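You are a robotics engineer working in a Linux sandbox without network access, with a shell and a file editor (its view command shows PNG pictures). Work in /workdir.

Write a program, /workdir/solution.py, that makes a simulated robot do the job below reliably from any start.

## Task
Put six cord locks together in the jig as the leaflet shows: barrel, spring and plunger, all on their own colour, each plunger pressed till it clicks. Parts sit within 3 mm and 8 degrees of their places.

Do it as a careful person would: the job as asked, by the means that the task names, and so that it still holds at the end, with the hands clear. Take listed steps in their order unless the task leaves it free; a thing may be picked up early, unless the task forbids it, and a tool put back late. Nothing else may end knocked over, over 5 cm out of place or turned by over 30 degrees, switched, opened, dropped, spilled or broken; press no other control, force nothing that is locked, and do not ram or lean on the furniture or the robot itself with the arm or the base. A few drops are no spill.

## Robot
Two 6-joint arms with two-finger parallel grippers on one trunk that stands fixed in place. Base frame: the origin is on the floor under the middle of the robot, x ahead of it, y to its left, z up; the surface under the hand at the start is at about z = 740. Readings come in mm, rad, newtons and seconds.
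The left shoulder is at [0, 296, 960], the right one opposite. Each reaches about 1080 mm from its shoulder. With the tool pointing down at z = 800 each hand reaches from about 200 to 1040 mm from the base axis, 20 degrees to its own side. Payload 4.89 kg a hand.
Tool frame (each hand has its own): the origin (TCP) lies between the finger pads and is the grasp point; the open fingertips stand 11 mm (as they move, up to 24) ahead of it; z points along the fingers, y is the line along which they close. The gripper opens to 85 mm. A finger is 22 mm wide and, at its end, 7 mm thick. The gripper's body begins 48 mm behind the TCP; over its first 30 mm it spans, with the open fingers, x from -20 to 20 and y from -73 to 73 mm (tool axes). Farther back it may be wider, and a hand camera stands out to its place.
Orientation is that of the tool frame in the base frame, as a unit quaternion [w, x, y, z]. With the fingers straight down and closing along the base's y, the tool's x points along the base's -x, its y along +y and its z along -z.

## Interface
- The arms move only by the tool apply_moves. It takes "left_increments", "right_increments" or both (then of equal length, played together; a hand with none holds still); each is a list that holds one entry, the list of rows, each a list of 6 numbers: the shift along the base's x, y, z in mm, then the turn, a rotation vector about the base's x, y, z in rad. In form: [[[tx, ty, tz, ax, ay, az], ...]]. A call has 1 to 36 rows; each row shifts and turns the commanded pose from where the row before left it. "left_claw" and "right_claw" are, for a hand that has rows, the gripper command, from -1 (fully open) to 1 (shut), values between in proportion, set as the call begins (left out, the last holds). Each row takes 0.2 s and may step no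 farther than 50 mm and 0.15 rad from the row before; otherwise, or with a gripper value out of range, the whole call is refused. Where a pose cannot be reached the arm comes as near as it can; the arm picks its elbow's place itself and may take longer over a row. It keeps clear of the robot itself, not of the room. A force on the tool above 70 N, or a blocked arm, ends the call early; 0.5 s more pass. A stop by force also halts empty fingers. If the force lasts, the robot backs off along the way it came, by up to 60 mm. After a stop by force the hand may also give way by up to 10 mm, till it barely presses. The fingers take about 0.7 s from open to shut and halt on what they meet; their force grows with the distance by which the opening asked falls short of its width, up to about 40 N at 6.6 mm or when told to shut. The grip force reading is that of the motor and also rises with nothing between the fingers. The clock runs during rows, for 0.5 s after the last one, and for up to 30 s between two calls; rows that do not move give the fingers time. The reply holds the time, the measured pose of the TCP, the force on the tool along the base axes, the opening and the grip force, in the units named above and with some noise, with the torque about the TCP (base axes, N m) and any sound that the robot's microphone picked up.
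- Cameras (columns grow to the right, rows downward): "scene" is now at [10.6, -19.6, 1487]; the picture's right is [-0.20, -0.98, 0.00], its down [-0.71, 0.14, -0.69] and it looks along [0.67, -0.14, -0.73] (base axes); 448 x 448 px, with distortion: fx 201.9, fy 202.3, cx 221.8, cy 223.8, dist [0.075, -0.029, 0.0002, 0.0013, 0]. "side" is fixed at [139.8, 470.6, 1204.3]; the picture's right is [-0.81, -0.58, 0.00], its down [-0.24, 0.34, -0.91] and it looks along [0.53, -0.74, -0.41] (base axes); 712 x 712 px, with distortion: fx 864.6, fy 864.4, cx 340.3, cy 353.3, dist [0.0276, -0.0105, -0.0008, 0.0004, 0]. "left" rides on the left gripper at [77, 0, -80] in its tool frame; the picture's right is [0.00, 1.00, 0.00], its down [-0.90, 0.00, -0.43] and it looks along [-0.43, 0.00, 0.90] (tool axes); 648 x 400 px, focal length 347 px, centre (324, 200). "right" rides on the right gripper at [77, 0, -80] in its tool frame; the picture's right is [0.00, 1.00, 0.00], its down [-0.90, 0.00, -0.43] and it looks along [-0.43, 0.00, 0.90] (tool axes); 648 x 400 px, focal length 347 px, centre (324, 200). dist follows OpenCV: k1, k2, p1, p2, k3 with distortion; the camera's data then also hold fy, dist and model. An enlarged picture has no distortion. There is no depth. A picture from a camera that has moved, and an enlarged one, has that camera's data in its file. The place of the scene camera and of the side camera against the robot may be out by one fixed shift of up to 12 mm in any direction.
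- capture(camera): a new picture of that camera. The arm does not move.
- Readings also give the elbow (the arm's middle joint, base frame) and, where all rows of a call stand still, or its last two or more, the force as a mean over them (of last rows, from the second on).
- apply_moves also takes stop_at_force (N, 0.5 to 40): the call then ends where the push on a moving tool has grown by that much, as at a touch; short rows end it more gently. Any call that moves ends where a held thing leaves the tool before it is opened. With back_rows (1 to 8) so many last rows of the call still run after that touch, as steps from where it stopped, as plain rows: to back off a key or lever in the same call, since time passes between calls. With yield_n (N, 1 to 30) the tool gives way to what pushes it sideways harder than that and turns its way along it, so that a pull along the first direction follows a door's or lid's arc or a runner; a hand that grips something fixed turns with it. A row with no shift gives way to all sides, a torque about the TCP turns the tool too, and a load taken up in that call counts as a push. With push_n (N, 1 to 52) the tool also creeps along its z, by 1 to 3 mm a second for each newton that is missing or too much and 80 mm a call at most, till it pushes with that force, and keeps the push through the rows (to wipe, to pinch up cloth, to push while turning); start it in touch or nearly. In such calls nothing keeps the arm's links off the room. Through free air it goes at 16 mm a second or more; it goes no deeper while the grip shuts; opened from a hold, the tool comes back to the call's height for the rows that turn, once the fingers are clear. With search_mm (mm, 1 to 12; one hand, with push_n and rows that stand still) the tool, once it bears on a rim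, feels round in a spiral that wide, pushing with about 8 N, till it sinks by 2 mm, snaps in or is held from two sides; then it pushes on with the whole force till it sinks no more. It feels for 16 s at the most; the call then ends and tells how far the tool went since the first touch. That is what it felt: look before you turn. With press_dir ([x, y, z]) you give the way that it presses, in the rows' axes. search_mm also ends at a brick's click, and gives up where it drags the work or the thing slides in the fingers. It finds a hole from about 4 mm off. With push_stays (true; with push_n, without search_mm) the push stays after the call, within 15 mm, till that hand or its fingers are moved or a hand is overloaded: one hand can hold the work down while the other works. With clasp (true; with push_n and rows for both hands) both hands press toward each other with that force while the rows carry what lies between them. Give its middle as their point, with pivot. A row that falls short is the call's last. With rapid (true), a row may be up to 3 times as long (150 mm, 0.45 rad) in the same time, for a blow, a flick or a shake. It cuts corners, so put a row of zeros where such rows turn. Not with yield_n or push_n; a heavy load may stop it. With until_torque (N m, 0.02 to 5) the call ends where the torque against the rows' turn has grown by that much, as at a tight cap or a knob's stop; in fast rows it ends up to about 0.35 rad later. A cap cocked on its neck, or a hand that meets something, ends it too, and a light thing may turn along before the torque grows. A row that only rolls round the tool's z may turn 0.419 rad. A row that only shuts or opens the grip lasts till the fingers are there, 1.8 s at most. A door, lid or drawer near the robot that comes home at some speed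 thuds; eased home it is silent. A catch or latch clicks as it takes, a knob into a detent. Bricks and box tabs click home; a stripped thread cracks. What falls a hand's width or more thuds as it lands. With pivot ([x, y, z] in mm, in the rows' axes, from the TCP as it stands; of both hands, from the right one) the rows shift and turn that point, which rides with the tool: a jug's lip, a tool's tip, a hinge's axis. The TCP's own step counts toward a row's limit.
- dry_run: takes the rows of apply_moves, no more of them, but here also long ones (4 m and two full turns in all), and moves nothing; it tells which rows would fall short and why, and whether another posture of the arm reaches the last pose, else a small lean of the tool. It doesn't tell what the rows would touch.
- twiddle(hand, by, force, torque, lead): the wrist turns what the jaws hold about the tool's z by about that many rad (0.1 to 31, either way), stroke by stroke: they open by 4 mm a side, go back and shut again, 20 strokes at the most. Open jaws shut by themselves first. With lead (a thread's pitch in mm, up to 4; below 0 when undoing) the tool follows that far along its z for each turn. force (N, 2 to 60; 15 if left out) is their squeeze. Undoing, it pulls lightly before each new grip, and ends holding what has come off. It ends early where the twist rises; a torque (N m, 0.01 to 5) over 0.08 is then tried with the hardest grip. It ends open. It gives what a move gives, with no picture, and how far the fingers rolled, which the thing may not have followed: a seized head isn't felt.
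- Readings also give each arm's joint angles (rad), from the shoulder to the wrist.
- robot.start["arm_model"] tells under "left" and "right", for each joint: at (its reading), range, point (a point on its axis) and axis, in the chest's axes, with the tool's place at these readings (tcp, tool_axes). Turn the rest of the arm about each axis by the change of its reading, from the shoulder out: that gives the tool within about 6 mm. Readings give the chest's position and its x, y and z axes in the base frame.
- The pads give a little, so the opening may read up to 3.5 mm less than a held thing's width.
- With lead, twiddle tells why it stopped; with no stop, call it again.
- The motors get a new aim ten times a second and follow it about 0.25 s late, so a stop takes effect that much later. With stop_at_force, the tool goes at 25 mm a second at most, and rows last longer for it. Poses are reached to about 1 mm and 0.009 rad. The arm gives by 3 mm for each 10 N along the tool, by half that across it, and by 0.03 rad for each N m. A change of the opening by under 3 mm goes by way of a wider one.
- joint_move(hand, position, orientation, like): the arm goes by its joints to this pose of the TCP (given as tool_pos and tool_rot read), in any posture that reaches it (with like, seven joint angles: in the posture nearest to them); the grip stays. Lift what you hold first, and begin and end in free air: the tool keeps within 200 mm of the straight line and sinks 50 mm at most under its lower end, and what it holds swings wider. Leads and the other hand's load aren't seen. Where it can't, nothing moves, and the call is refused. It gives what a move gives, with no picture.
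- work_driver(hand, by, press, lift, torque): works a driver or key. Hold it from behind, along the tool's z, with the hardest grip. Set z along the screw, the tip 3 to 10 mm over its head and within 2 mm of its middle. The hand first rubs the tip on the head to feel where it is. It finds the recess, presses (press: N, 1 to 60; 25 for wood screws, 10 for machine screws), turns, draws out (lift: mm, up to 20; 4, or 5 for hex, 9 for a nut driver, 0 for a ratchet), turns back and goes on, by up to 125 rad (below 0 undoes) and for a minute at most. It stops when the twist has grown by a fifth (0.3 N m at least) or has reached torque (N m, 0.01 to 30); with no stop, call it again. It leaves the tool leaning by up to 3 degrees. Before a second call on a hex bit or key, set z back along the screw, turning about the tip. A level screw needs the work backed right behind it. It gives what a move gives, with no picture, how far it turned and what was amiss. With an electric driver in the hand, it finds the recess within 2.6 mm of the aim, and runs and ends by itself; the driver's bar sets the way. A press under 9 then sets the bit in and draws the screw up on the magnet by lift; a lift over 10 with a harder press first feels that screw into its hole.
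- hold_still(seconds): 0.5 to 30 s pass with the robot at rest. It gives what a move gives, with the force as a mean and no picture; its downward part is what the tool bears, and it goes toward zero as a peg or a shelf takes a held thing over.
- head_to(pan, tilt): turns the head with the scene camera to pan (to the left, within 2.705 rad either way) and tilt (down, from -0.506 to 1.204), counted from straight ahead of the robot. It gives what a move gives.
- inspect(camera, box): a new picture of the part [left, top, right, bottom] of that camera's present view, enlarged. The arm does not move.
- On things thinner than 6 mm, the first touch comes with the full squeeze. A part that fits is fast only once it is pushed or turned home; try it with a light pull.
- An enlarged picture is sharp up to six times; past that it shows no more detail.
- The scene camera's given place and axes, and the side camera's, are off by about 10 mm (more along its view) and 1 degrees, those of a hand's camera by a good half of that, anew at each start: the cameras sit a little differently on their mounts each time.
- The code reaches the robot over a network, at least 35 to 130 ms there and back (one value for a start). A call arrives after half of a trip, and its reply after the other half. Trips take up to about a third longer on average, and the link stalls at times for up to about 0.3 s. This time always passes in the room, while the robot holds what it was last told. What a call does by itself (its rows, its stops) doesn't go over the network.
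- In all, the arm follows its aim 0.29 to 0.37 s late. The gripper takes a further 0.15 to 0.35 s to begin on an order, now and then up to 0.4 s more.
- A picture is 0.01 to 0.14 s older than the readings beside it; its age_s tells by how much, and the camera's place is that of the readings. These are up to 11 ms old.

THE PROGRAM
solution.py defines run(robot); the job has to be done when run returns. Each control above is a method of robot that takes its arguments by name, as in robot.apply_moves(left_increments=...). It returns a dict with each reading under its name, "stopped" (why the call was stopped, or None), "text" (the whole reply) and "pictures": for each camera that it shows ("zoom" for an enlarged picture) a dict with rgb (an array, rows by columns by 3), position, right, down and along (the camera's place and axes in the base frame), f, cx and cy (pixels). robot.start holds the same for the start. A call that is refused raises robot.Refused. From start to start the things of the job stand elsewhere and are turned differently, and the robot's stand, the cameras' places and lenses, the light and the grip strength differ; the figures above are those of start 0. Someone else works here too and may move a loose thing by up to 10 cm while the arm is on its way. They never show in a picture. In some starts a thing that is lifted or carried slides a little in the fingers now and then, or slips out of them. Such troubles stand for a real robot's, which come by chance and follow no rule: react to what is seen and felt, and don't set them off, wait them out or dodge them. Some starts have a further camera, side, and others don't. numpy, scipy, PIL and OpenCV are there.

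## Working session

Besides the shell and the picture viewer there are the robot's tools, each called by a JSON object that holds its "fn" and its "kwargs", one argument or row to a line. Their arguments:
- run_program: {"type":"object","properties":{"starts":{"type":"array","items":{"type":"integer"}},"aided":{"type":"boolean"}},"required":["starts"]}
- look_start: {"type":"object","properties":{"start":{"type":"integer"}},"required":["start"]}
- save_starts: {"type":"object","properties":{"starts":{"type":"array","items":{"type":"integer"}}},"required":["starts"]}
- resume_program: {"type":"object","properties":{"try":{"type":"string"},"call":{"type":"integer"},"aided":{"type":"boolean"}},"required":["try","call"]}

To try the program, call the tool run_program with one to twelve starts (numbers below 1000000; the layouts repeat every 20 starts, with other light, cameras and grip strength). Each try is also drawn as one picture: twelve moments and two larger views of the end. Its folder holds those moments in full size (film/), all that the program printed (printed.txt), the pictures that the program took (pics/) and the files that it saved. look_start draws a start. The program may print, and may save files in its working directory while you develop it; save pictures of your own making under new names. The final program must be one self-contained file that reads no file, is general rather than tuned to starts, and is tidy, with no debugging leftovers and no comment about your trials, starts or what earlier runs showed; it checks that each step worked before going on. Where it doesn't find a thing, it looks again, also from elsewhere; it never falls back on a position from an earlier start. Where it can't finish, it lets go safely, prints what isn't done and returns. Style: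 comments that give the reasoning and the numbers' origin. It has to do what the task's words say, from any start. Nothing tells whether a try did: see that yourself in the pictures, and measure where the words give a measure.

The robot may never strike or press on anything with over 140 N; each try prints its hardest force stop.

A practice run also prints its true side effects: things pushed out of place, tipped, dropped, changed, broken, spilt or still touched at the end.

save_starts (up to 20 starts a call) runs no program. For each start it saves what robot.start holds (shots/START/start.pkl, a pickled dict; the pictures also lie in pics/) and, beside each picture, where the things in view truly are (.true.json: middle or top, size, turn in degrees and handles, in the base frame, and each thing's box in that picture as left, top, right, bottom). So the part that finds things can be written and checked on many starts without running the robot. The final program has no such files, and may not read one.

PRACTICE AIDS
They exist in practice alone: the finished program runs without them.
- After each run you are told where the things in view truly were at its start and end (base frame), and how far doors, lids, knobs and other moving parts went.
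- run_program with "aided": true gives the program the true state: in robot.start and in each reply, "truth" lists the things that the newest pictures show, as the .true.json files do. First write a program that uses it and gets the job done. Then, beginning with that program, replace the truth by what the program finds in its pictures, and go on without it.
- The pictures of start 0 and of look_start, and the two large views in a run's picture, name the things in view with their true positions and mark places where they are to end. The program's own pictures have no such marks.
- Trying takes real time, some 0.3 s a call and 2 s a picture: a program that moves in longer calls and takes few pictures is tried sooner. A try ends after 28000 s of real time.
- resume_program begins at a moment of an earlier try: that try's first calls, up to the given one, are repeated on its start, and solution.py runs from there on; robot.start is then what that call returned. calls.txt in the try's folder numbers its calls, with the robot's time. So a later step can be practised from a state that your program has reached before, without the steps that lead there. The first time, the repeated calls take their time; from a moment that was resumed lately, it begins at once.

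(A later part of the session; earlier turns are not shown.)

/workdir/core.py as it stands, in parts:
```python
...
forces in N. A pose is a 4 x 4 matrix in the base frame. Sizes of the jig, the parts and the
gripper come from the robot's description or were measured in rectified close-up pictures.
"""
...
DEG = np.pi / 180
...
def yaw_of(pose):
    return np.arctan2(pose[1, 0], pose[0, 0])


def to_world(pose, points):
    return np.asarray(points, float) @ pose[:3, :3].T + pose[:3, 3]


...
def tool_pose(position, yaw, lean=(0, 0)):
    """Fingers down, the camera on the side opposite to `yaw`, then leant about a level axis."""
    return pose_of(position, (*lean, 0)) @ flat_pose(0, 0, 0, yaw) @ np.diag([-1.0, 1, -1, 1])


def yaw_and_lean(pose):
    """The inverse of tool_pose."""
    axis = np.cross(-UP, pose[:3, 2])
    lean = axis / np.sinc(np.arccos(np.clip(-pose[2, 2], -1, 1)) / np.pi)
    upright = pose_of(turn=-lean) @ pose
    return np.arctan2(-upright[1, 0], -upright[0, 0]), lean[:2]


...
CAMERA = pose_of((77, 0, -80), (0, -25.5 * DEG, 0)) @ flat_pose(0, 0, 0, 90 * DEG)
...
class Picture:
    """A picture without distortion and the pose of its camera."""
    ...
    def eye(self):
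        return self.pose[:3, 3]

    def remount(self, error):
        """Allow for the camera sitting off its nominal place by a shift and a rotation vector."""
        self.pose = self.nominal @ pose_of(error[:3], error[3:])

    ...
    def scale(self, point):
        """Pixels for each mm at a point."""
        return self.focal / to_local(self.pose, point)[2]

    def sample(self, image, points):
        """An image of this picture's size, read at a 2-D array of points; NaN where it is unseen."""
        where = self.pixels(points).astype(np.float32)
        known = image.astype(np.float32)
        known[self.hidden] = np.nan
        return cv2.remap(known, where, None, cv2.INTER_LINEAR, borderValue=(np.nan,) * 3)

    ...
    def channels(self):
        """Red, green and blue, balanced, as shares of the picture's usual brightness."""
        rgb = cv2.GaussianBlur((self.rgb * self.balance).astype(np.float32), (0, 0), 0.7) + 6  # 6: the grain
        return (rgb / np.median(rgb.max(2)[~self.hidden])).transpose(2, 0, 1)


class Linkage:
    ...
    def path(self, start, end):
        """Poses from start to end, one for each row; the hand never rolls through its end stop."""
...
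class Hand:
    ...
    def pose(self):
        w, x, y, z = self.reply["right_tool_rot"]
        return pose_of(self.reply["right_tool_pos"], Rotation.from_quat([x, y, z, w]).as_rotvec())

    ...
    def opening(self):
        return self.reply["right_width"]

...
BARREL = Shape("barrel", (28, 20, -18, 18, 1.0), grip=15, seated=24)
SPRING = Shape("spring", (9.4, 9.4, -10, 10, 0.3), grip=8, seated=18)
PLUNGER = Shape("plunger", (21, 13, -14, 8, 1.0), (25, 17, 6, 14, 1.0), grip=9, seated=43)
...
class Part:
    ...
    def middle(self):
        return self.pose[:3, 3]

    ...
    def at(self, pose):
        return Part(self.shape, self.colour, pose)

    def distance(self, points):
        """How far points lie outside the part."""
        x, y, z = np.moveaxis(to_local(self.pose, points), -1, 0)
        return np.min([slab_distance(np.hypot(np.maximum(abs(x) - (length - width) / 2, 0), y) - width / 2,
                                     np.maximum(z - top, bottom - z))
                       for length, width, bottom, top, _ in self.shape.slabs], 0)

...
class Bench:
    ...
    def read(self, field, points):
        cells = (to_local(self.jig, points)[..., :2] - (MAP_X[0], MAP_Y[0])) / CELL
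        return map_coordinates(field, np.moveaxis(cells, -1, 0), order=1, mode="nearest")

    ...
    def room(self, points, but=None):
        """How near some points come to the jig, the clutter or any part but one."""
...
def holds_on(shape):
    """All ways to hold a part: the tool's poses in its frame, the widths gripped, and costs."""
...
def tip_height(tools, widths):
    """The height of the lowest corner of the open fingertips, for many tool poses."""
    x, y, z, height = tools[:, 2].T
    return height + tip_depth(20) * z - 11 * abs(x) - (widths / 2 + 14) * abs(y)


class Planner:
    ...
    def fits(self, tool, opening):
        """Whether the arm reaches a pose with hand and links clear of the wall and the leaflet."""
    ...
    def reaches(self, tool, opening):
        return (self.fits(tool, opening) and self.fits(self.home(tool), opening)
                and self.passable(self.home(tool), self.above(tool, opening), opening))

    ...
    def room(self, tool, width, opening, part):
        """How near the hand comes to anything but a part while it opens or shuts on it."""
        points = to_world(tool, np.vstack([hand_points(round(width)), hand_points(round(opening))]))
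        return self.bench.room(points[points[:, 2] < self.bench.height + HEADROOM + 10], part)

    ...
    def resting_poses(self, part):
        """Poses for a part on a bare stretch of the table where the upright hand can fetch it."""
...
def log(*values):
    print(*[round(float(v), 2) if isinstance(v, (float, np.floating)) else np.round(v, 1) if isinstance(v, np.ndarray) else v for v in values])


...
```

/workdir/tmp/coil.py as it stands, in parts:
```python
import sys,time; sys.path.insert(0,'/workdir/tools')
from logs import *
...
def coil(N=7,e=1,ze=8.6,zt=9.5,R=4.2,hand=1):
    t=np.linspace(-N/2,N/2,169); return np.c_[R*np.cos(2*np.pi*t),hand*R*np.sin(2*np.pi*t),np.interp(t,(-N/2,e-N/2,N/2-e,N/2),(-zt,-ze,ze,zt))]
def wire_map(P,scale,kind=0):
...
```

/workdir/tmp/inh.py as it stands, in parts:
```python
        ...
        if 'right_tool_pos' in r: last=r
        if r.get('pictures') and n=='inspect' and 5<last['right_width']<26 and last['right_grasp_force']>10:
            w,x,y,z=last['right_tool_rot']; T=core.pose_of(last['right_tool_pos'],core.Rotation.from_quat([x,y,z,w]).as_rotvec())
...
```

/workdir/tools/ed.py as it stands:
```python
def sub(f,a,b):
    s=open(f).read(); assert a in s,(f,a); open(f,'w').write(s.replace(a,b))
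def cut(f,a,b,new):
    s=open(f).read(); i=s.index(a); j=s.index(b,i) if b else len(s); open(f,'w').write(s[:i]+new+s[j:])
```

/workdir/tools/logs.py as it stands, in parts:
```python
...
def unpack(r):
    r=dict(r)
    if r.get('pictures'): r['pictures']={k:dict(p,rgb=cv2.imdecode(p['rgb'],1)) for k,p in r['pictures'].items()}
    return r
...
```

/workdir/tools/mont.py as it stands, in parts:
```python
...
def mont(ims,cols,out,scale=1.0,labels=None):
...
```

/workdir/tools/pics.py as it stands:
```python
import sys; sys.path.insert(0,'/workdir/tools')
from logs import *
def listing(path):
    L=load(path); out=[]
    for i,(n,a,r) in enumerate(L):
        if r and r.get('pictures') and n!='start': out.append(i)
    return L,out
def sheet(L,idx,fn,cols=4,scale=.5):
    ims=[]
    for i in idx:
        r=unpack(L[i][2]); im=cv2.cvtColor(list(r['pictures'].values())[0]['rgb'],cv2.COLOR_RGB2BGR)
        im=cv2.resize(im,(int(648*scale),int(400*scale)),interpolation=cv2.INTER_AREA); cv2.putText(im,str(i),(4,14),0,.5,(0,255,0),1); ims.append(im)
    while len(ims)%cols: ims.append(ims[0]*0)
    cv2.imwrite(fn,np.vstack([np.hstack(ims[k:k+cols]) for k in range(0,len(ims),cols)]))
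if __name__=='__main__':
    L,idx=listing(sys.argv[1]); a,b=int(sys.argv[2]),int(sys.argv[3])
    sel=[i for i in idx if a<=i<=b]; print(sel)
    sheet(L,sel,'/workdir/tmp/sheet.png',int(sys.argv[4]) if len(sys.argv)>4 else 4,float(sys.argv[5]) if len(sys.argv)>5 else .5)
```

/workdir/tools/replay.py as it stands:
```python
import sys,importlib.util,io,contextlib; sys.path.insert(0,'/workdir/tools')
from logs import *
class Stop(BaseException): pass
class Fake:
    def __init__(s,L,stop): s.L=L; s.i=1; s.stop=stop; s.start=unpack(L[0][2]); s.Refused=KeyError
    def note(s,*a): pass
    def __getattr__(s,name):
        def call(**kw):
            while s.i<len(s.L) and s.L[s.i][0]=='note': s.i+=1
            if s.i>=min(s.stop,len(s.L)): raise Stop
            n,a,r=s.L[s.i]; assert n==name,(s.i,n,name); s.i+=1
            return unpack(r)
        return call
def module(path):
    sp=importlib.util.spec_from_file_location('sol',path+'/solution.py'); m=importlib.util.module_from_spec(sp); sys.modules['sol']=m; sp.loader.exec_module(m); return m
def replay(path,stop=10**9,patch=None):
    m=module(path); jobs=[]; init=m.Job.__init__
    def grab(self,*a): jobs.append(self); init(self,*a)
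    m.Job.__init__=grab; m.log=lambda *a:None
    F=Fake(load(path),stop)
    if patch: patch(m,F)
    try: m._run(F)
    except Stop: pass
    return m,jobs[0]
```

```bash
cd /workdir; ls runs | tail -8
cat > tmp/d13.py <<'E'
import sys; sys.path.insert(0,'/workdir/tools')
from replay import *
m,job=replay('runs/012_start13',440)
B,PL=job.bench,job.planner
p=[p for p in B.loose if p.shape is m.SPRING]; print([(q.middle,q.tilt/m.DEG) for q in p])
p=[q for q in p if q.middle[0]<500][0]; goals=PL.resting_poses(p); print(goals[0][:3,3],p.foot,B.boxes[-1][0][:3,3],m.yaw_of(B.boxes[-1][0])/m.DEG)
holds,widths,costs=m.holds_on(p.shape); us=np.ones(len(holds),bool)
for end in (p,p.at(goals[0])):
    tools=end.pose@holds; us&=(-tools[:,2,2]>np.cos(62*m.DEG))&(abs(tools[:,2,1])<.12); print(us.sum()); us&=m.tip_height(tools,widths)>end.foot+.8; print(us.sum())
for k in np.flatnonzero(us)[:12]:
    t=p.pose@holds[k]; print(m.yaw_and_lean(t)[0]/m.DEG,m.yaw_and_lean(t)[1]/m.DEG,costs[k].round(2),PL.room(t,9.4,16.4,p).round(1),PL.fits(t,16),PL.reaches(t,16),[PL.reaches(g@holds[k],16) for g in goals].count(True))
E
time python3 tmp/d13.py
```

```text
010_start23
011_start0
012_start1
012_start13
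012_start2
012_start3
012_start4
012_start6
[(array([ 485.46, -207.49,  744.67]), np.float64(91.25611787144955))]
[ 795.09 -179.9   750.16] 739.7679164975458 [ 531.04 -132.19  740.16] 6.063175200722191
1176
64
46
10
-115.66531959192382 [-51.59  22.48] 2.07 -14.5 True True 6
-115.66531959192382 [-51.59  22.48] 2.12 -15.3 True True 6
-115.66531959192382 [-51.59  22.48] 2.22 -16.0 True True 6
64.3346804080762 [-51.59  22.48] 2.07 -2.8 True True 7
64.3346804080762 [-51.59  22.48] 2.12 -2.6 True True 7
64.3346804080762 [-51.59  22.48] 2.22 -2.5 True True 7
-115.47582491655812 [-42.59  18.11] 1.94 -6.6 True True 6
-115.47582491655812 [-42.59  18.11] 1.95 -6.6 True True 6
64.52417508344188 [-42.59  18.11] 1.94 -2.7 True True 7
64.52417508344188 [-42.59  18.11] 1.95 -2.0 True True 7
real	1m47.803s
user	1m46.571s
sys	0m1.596s
```

```bash
cd /workdir; cat > tmp/slide.py <<'E'
import sys,re; sys.path.insert(0,'/workdir/tools'); sys.path.insert(0,'tmp')
from pics import *
from core import *
import coil as CL
cv2.setNumThreads(1)
def pairs(path):
    L,idx=listing(path); txt=open(path+'/printed.txt').read().split('\n'); nums=lambda s:[float(v) for v in re.findall(r'-?\d+\.?\d*',s)]
    v=nums(txt[0]); mount=np.r_[v[4:7],np.array(v[7:10])*DEG]
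    picks=[(l,txt[k+3]) for k,l in enumerate(txt) if l.startswith('pick') and 'in hand low' in txt[k+1]]
    held=[]; last=None
    for i,(n,a,r) in enumerate(L):
        if r and 'right_tool_pos' in r: last=r
        if n=='inspect' and 5<last['right_width']<30 and last['right_grasp_force']>10: held.append(i)
    assert len(held)==2*len(picks),(len(held),len(picks))
    for (l,nx),i,j in zip(picks,held[::2],held[1::2]):
        if 'fit' not in nx: continue
        shape={'barrel':BARREL,'spring':SPRING,'plunger':PLUNGER}[l.split()[2]]; h=nums(l[l.index('hold'):l.index('seen')]); Ps=[]
        for k in (i,j):
            P=Picture(unpack(L[k][2])['pictures']['zoom']); P.nominal=CAMERA.copy(); P.remount(mount); Ps.append(P)
        yield path[-7:],i,l.split()[1],shape,tool_pose((0,0,h[2]),0),np.hypot(h[0],h[1]),Ps
def texture(P,shape,scale):
    im=CL.wire_map(P,scale,0) if shape is SPRING else np.log(P.channels().sum(0))
    im=im.astype(np.float32); b=cv2.GaussianBlur(im,(0,0),.15*scale)-cv2.GaussianBlur(im,(0,0),.6*scale)
    return np.tanh(b/(.2 if shape is SPRING else .05))
shifts=np.array([(x,0,z) for x in np.arange(-6,6.1,.25) for z in np.arange(-6,6.1,.5)])
for path in sys.argv[1:]:
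    for name,i,col,shape,pose,off,(A,B) in pairs(path):
        if off>.1: continue
        g=np.array(list(product(np.arange(-15,15,.3),np.arange(-9,9.1,.6),[shape.top]))) if shape is not SPRING else np.array(list(product(np.arange(-12,12,.3),np.arange(-4,4.1,.5),[0])))[:,::-1]
        part=Part(shape,col,np.eye(4)); g=g[(part.distance(g)<(.8 if shape is not SPRING else 9))&(abs(g[:,1])<shape.width/2-1)]
        pts=to_world(pose,g); sc=A.scale(pose[:3,3])
        a=A.sample(texture(A,shape,sc),pts[None])[0]; b=np.nan_to_num(B.sample(texture(B,shape,sc),pts+shifts[:,None])); a=np.nan_to_num(a)
        ncc=b@a/np.linalg.norm(b,axis=1)/np.linalg.norm(a); k=ncc.argmax(); z=ncc[len(ncc)//2]
        far=ncc[np.linalg.norm(shifts,axis=1)>2].max()
        print(name,i,col,shape.name,shifts[k][::2],'best %.2f zero %.2f far %.2f'%(ncc[k],z,far))
E
time python3 tmp/slide.py runs/011_start0 runs/012_start* > tmp/slide.txt; wc -l tmp/slide.txt; grep -v "\[0. 0.\]" tmp/slide.txt; for k in "black barrel" "blue barrel" "red barrel" "black plunger" "blue plunger" "red plunger" spring; do echo $k $(grep "$k" tmp/slide.txt | awk '{print $(NF-2)"/"$NF}' | sort -n | head -5); done
```

```text
113 tmp/slide.txt
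_start0 308 steel spring [-5.5  6. ] best 0.26 zero -0.01 far 0.26
_start0 331 steel spring [-0.75 -4.  ] best 0.30 zero -0.06 far 0.30
_start0 363 steel spring [ 2.25 -3.  ] best 0.63 zero 0.58 far 0.63
_start0 384 steel spring [ 1.25 -1.5 ] best 0.36 zero 0.35 far 0.36
_start0 436 steel spring [-0.75  1.  ] best 0.72 zero 0.72 far 0.71
_start1 276 steel spring [-5.5  1.5] best 0.43 zero 0.01 far 0.43
_start1 296 steel spring [6. 0.] best 0.34 zero -0.15 far 0.34
_start1 316 steel spring [ 0.75 -1.  ] best 0.73 zero 0.71 far 0.72
_start1 337 steel spring [-1.   1.5] best 0.72 zero 0.71 far 0.72
_start1 379 steel spring [-1.5  2. ] best 0.66 zero 0.65 far 0.66
_start1 460 blue plunger [-0.25  0.5 ] best 0.77 zero 0.75 far 0.75
_start1 498 red plunger [ 0.75 -1.  ] best 0.72 zero 0.72 far 0.70
start13 175 black barrel [-0.5  0.5] best 0.61 zero 0.61 far 0.55
start13 285 steel spring [ 3.25 -6.  ] best 0.43 zero 0.01 far 0.43
start13 305 steel spring [-1.75  1.  ] best 0.48 zero -0.11 far 0.48
start13 322 steel spring [-0.5 -2.5] best 0.56 zero 0.51 far 0.56
_start2 324 red barrel [-0.5  0.5] best 0.53 zero 0.52 far 0.47
_start2 344 steel spring [0.5 1.5] best 0.29 zero 0.14 far 0.29
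_start2 364 steel spring [-6.  -1.5] best 0.27 zero 0.03 far 0.27
_start2 395 steel spring [-0.75  1.  ] best 0.54 zero 0.54 far 0.53
_start2 501 black plunger [ 0.5 -0.5] best 0.70 zero 0.70 far 0.60
_start3 155 black barrel [-0.5 -2.5] best 0.61 zero 0.10 far 0.61
_start3 301 steel spring [-0.75  1.  ] best 0.62 zero 0.62 far 0.61
_start3 321 steel spring [-5.75  5.5 ] best 0.37 zero -0.27 far 0.37
_start3 391 steel spring [-0.75  1.  ] best 0.62 zero 0.61 far 0.61
_start3 458 steel spring [ 2.5 -3. ] best 0.58 zero 0.57 far 0.58
_start4 211 black barrel [-5.25  5.5 ] best 0.36 zero 0.30 far 0.36
_start4 326 steel spring [-0.5 -4. ] best 0.39 zero 0.05 far 0.39
_start4 368 steel spring [-0.5  1. ] best 0.55 zero 0.50 far 0.53
_start4 388 steel spring [-0.75  1.  ] best 0.55 zero 0.55 far 0.53
_start4 409 steel spring [ 0.5 -0.5] best 0.64 zero 0.62 far 0.60
_start4 504 red plunger [-0.25  0.5 ] best 0.82 zero 0.82 far 0.75
_start4 545 black plunger [ 0.5 -0.5] best 0.72 zero 0.67 far 0.65
_start6 164 blue barrel [ 0.25 -0.5 ] best 0.62 zero 0.62 far 0.55
_start6 278 steel spring [ 0.75 -1.  ] best 0.59 zero 0.59 far 0.58
_start6 316 steel spring [-2.5 -6. ] best 0.23 zero 0.20 far 0.23
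_start6 336 steel spring [ 4.  -5.5] best 0.34 zero 0.30 far 0.34
_start6 365 steel spring [-2.25  5.  ] best 0.35 zero 0.02 far 0.35
_start6 397 steel spring [-0.75  1.  ] best 0.70 zero 0.69 far 0.68
_start6 435 blue plunger [-0.75  1.  ] best 0.82 zero 0.81 far 0.78
_start6 567 blue plunger [-0.25  0.5 ] best 0.71 zero 0.66 far 0.60
black barrel 0.10/0.61 0.30/0.36 0.53/0.46 0.56/0.40 0.61/0.55
blue barrel 0.58/0.54 0.62/0.55 0.73/0.61 0.74/0.64 0.76/0.60
red barrel 0.52/0.47 0.61/0.56 0.66/0.45 0.69/0.62 0.70/0.61
black plunger 0.66/0.57 0.67/0.65 0.70/0.60 0.79/0.71 0.81/0.74
blue plunger 0.66/0.60 0.74/0.63 0.75/0.75 0.81/0.69 0.81/0.70
red plunger 0.68/0.62 0.71/0.68 0.72/0.70 0.78/0.73 0.81/0.73
spring -0.27/0.37 -0.15/0.34 -0.11/0.48 -0.06/0.30 -0.01/0.26
real	1m2.400s
user	0m59.467s
sys	0m14.166s
```

```bash
cd /workdir; python3 - <<'E'
import sys; sys.path.insert(0,'/workdir/tools')
from pics import *
ims=[];lab=[]
for path,i in [('011_start0',308),('012_start1',296),('012_start13',305),('012_start2',364),('012_start3',321),('012_start4',211)]:
    L,idx=listing('runs/'+path); j=idx[idx.index(i)+1]
    for k in (i,j):
        ims.append(cv2.cvtColor(unpack(L[k][2])['pictures']['zoom']['rgb'],4)[60:360,224:424]); lab.append(path[-2:]+' %d'%k)
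mont(ims,6,'tmp/sheet.png',1.05,lab)
E
```

```text
(no output)
```

View /workdir/tmp/sheet.png

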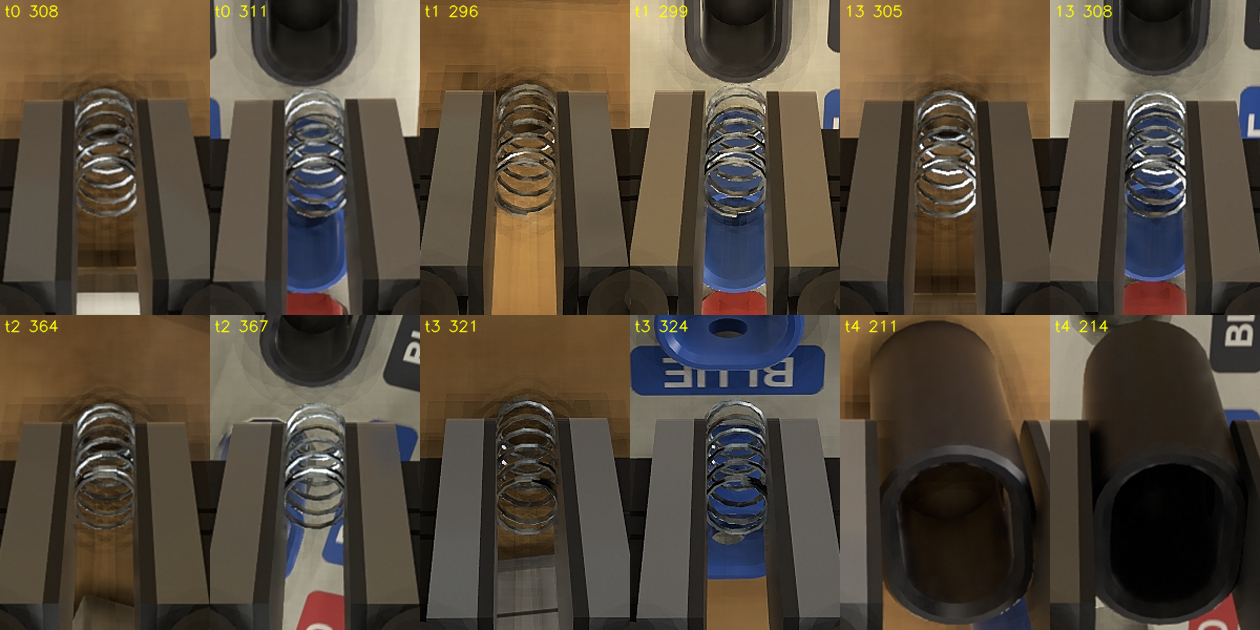

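```bash
cd /workdir; python3 - <<'E'
import sys; sys.path.insert(0,'tools')
from ed import *
f='tmp/slide.py'
cut(f,"def texture(","shifts=",'''import os
S=float(os.environ.get('S',.12)); EPS=float(os.environ.get('EPS',.15))
def texture(P,shape,scale):
    im=cv2.GaussianBlur(np.log(P.rgb.astype(np.float32)+12),(0,0),S*scale)
    g=(np.gradient(im,axis=0)+1j*np.gradient(im,axis=1))*scale
    d=(g**2).sum(2)/((abs(g)**2).sum(2)+EPS**2)
    d=np.dstack([d.real,d.imag]).astype(np.float32)
    return d-cv2.GaussianBlur(d,(0,0),1.0*scale)
''')
sub(f,"a=A.sample(texture(A,shape,sc),pts[None])[0]; b=np.nan_to_num(B.sample(texture(B,shape,sc),pts+shifts[:,None])); a=np.nan_to_num(a)","a=np.nan_to_num(A.sample(texture(A,shape,sc),pts[None])).ravel(); b=np.nan_to_num(B.sample(texture(B,shape,sc),pts+shifts[:,None])).reshape(len(shifts),-1)")
E
for e in .15 .4; do (EPS=$e python3 tmp/slide.py runs/011_start0 runs/012_start* > tmp/slide$e.txt) & done; wait
for e in .15 .4; do echo EPS $e; grep -v "\[0. 0.\]" tmp/slide$e.txt; for k in "black barrel" "blue barrel" "red barrel" "black plunger" "blue plunger" "red plunger" spring; do echo $k $(grep "$k" tmp/slide$e.txt | awk '{print $(NF-2)"/"$NF}' | sort -n | head -5); done; done
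```

```text
EPS .15
_start1 276 steel spring [-0.25 -0.5 ] best 0.42 zero 0.01 far 0.40
start13 322 steel spring [ 1.  -1.5] best 0.49 zero 0.49 far 0.45
_start3 155 black barrel [-0.5 -2.5] best 0.25 zero -0.00 far 0.25
_start4 211 black barrel [-4.  4.] best 0.15 zero 0.07 far 0.15
_start4 368 steel spring [-0.25  0.5 ] best 0.51 zero 0.44 far 0.41
black barrel -0.00/0.25 0.07/0.15 0.27/0.15 0.29/0.19 0.32/0.18
blue barrel 0.40/0.24 0.44/0.26 0.44/0.31 0.45/0.28 0.45/0.29
red barrel 0.38/0.22 0.40/0.24 0.41/0.26 0.43/0.27 0.43/0.29
black plunger 0.52/0.38 0.52/0.39 0.52/0.42 0.53/0.39 0.55/0.41
blue plunger 0.59/0.51 0.62/0.50 0.64/0.47 0.64/0.55 0.65/0.53
red plunger 0.55/0.42 0.57/0.46 0.58/0.41 0.58/0.44 0.58/0.46
spring 0.01/0.40 0.35/0.32 0.38/0.27 0.42/0.37 0.44/0.41
EPS .4
_start1 276 steel spring [-1.25  1.  ] best 0.46 zero -0.01 far 0.44
_start3 155 black barrel [-0.5 -2.5] best 0.39 zero 0.01 far 0.39
_start4 211 black barrel [-4.  4.] best 0.21 zero 0.10 far 0.21
_start4 368 steel spring [-0.25  0.5 ] best 0.54 zero 0.46 far 0.43
black barrel 0.01/0.39 0.10/0.21 0.45/0.23 0.47/0.28 0.48/0.27
blue barrel 0.57/0.32 0.65/0.38 0.66/0.42 0.67/0.39 0.68/0.44
red barrel 0.60/0.36 0.61/0.37 0.62/0.36 0.63/0.36 0.64/0.40
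black plunger 0.65/0.46 0.66/0.46 0.66/0.49 0.67/0.53 0.71/0.53
blue plunger 0.71/0.64 0.72/0.54 0.75/0.66 0.77/0.55 0.77/0.60
red plunger 0.67/0.47 0.70/0.56 0.71/0.49 0.71/0.55 0.72/0.58
spring -0.01/0.44 0.39/0.28 0.39/0.34 0.46/0.42 0.46/0.43
```

```bash
cd /workdir; python3 - <<'E'
import sys; sys.path.insert(0,'/workdir/tools')
from pics import *
L,idx=listing('runs/012_start4')
for i in range(205,215):
    n,a,r=L[i]
    if n=='apply_moves': print(i,len(a['right_increments'][0]),{k:v for k,v in a.items() if k!='right_increments'},r['clock'],r['right_tool_pos'],r['right_force'],r['right_width'],r['right_grasp_force'],r['stopped'])
    else: print(i,n,a,r['pictures']['zoom'].get('age_s'),[(t['centre'],t['yaw'],t.get('tilt')) for t in r['truth'] if t['name']=='lock barrel'])
sheet(L,[211,214],'tmp/sheet.png',2,.8)
E
```

```text
205 1 {'right_claw': 0.1866028708133971} 353.3 [550.0, -204.9, 858.6] [-0.1, 0.0, 0.4] 35.0 0.1 None
206 15 {} 357.0 [435.5, -4.9, 849.7] [0.3, -0.4, -0.5] 35.0 0.0 None
207 inspect {'camera': 'right', 'box': [232, 116, 455, 254]} 0.051 [([488.0, 163.0, 758.0], -56.0, 0), ([475.0, 16.0, 758.0], -112.0, 0), ([434.0, -6.0, 758.0], 9.0, 0), ([624.0, 163.0, 758.0], 111.0, 0), ([416.0, -88.0, 758.0], -90.0, 0), ([619.0, -232.0, 764.0], -90.0, 0)]
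208 10 {'stop_at_force': 4} 359.8 [433.3, -6.1, 803.8] [-0.1, 0.3, 0.1] 35.0 0.1 None
209 10 {'stop_at_force': 4} 362.5 [434.5, -6.2, 784.7] [-0.1, 0.0, 0.6] 35.0 0.0 None
210 1 {'right_claw': 1.0} 363.9 [434.5, -6.2, 784.7] [-0.2, -0.3, 0.0] 20.7 29.8 None
211 inspect {'camera': 'right', 'box': [227, 175, 485, 334]} 0.03 [([488.0, 163.0, 758.0], -56.0, 0), ([475.0, 16.0, 758.0], -112.0, 0), ([434.0, -6.0, 758.0], 9.0, 0), ([624.0, 163.0, 758.0], 111.0, 0), ([416.0, -88.0, 758.0], -90.0, 0), ([619.0, -232.0, 764.0], -90.0, 0)]
212 2 {} 365.1 [434.4, -5.2, 850.9] [-0.2, 0.1, -0.8] 20.7 29.9 None
213 14 {} 368.6 [670.3, -234.2, 852.4] [0.2, -0.4, 0.0] 20.1 30.5 None
214 inspect {'camera': 'right', 'box': [227, 175, 485, 334]} 0.021 [([488.0, 163.0, 758.0], -56.0, 0), ([475.0, 16.0, 758.0], -112.0, 0), ([670.0, -235.0, 826.0], 88.0, 0), ([624.0, 163.0, 758.0], 111.0, 0), ([416.0, -88.0, 758.0], -90.0, 0), ([619.0, -232.0, 764.0], -90.0, 0)]
```

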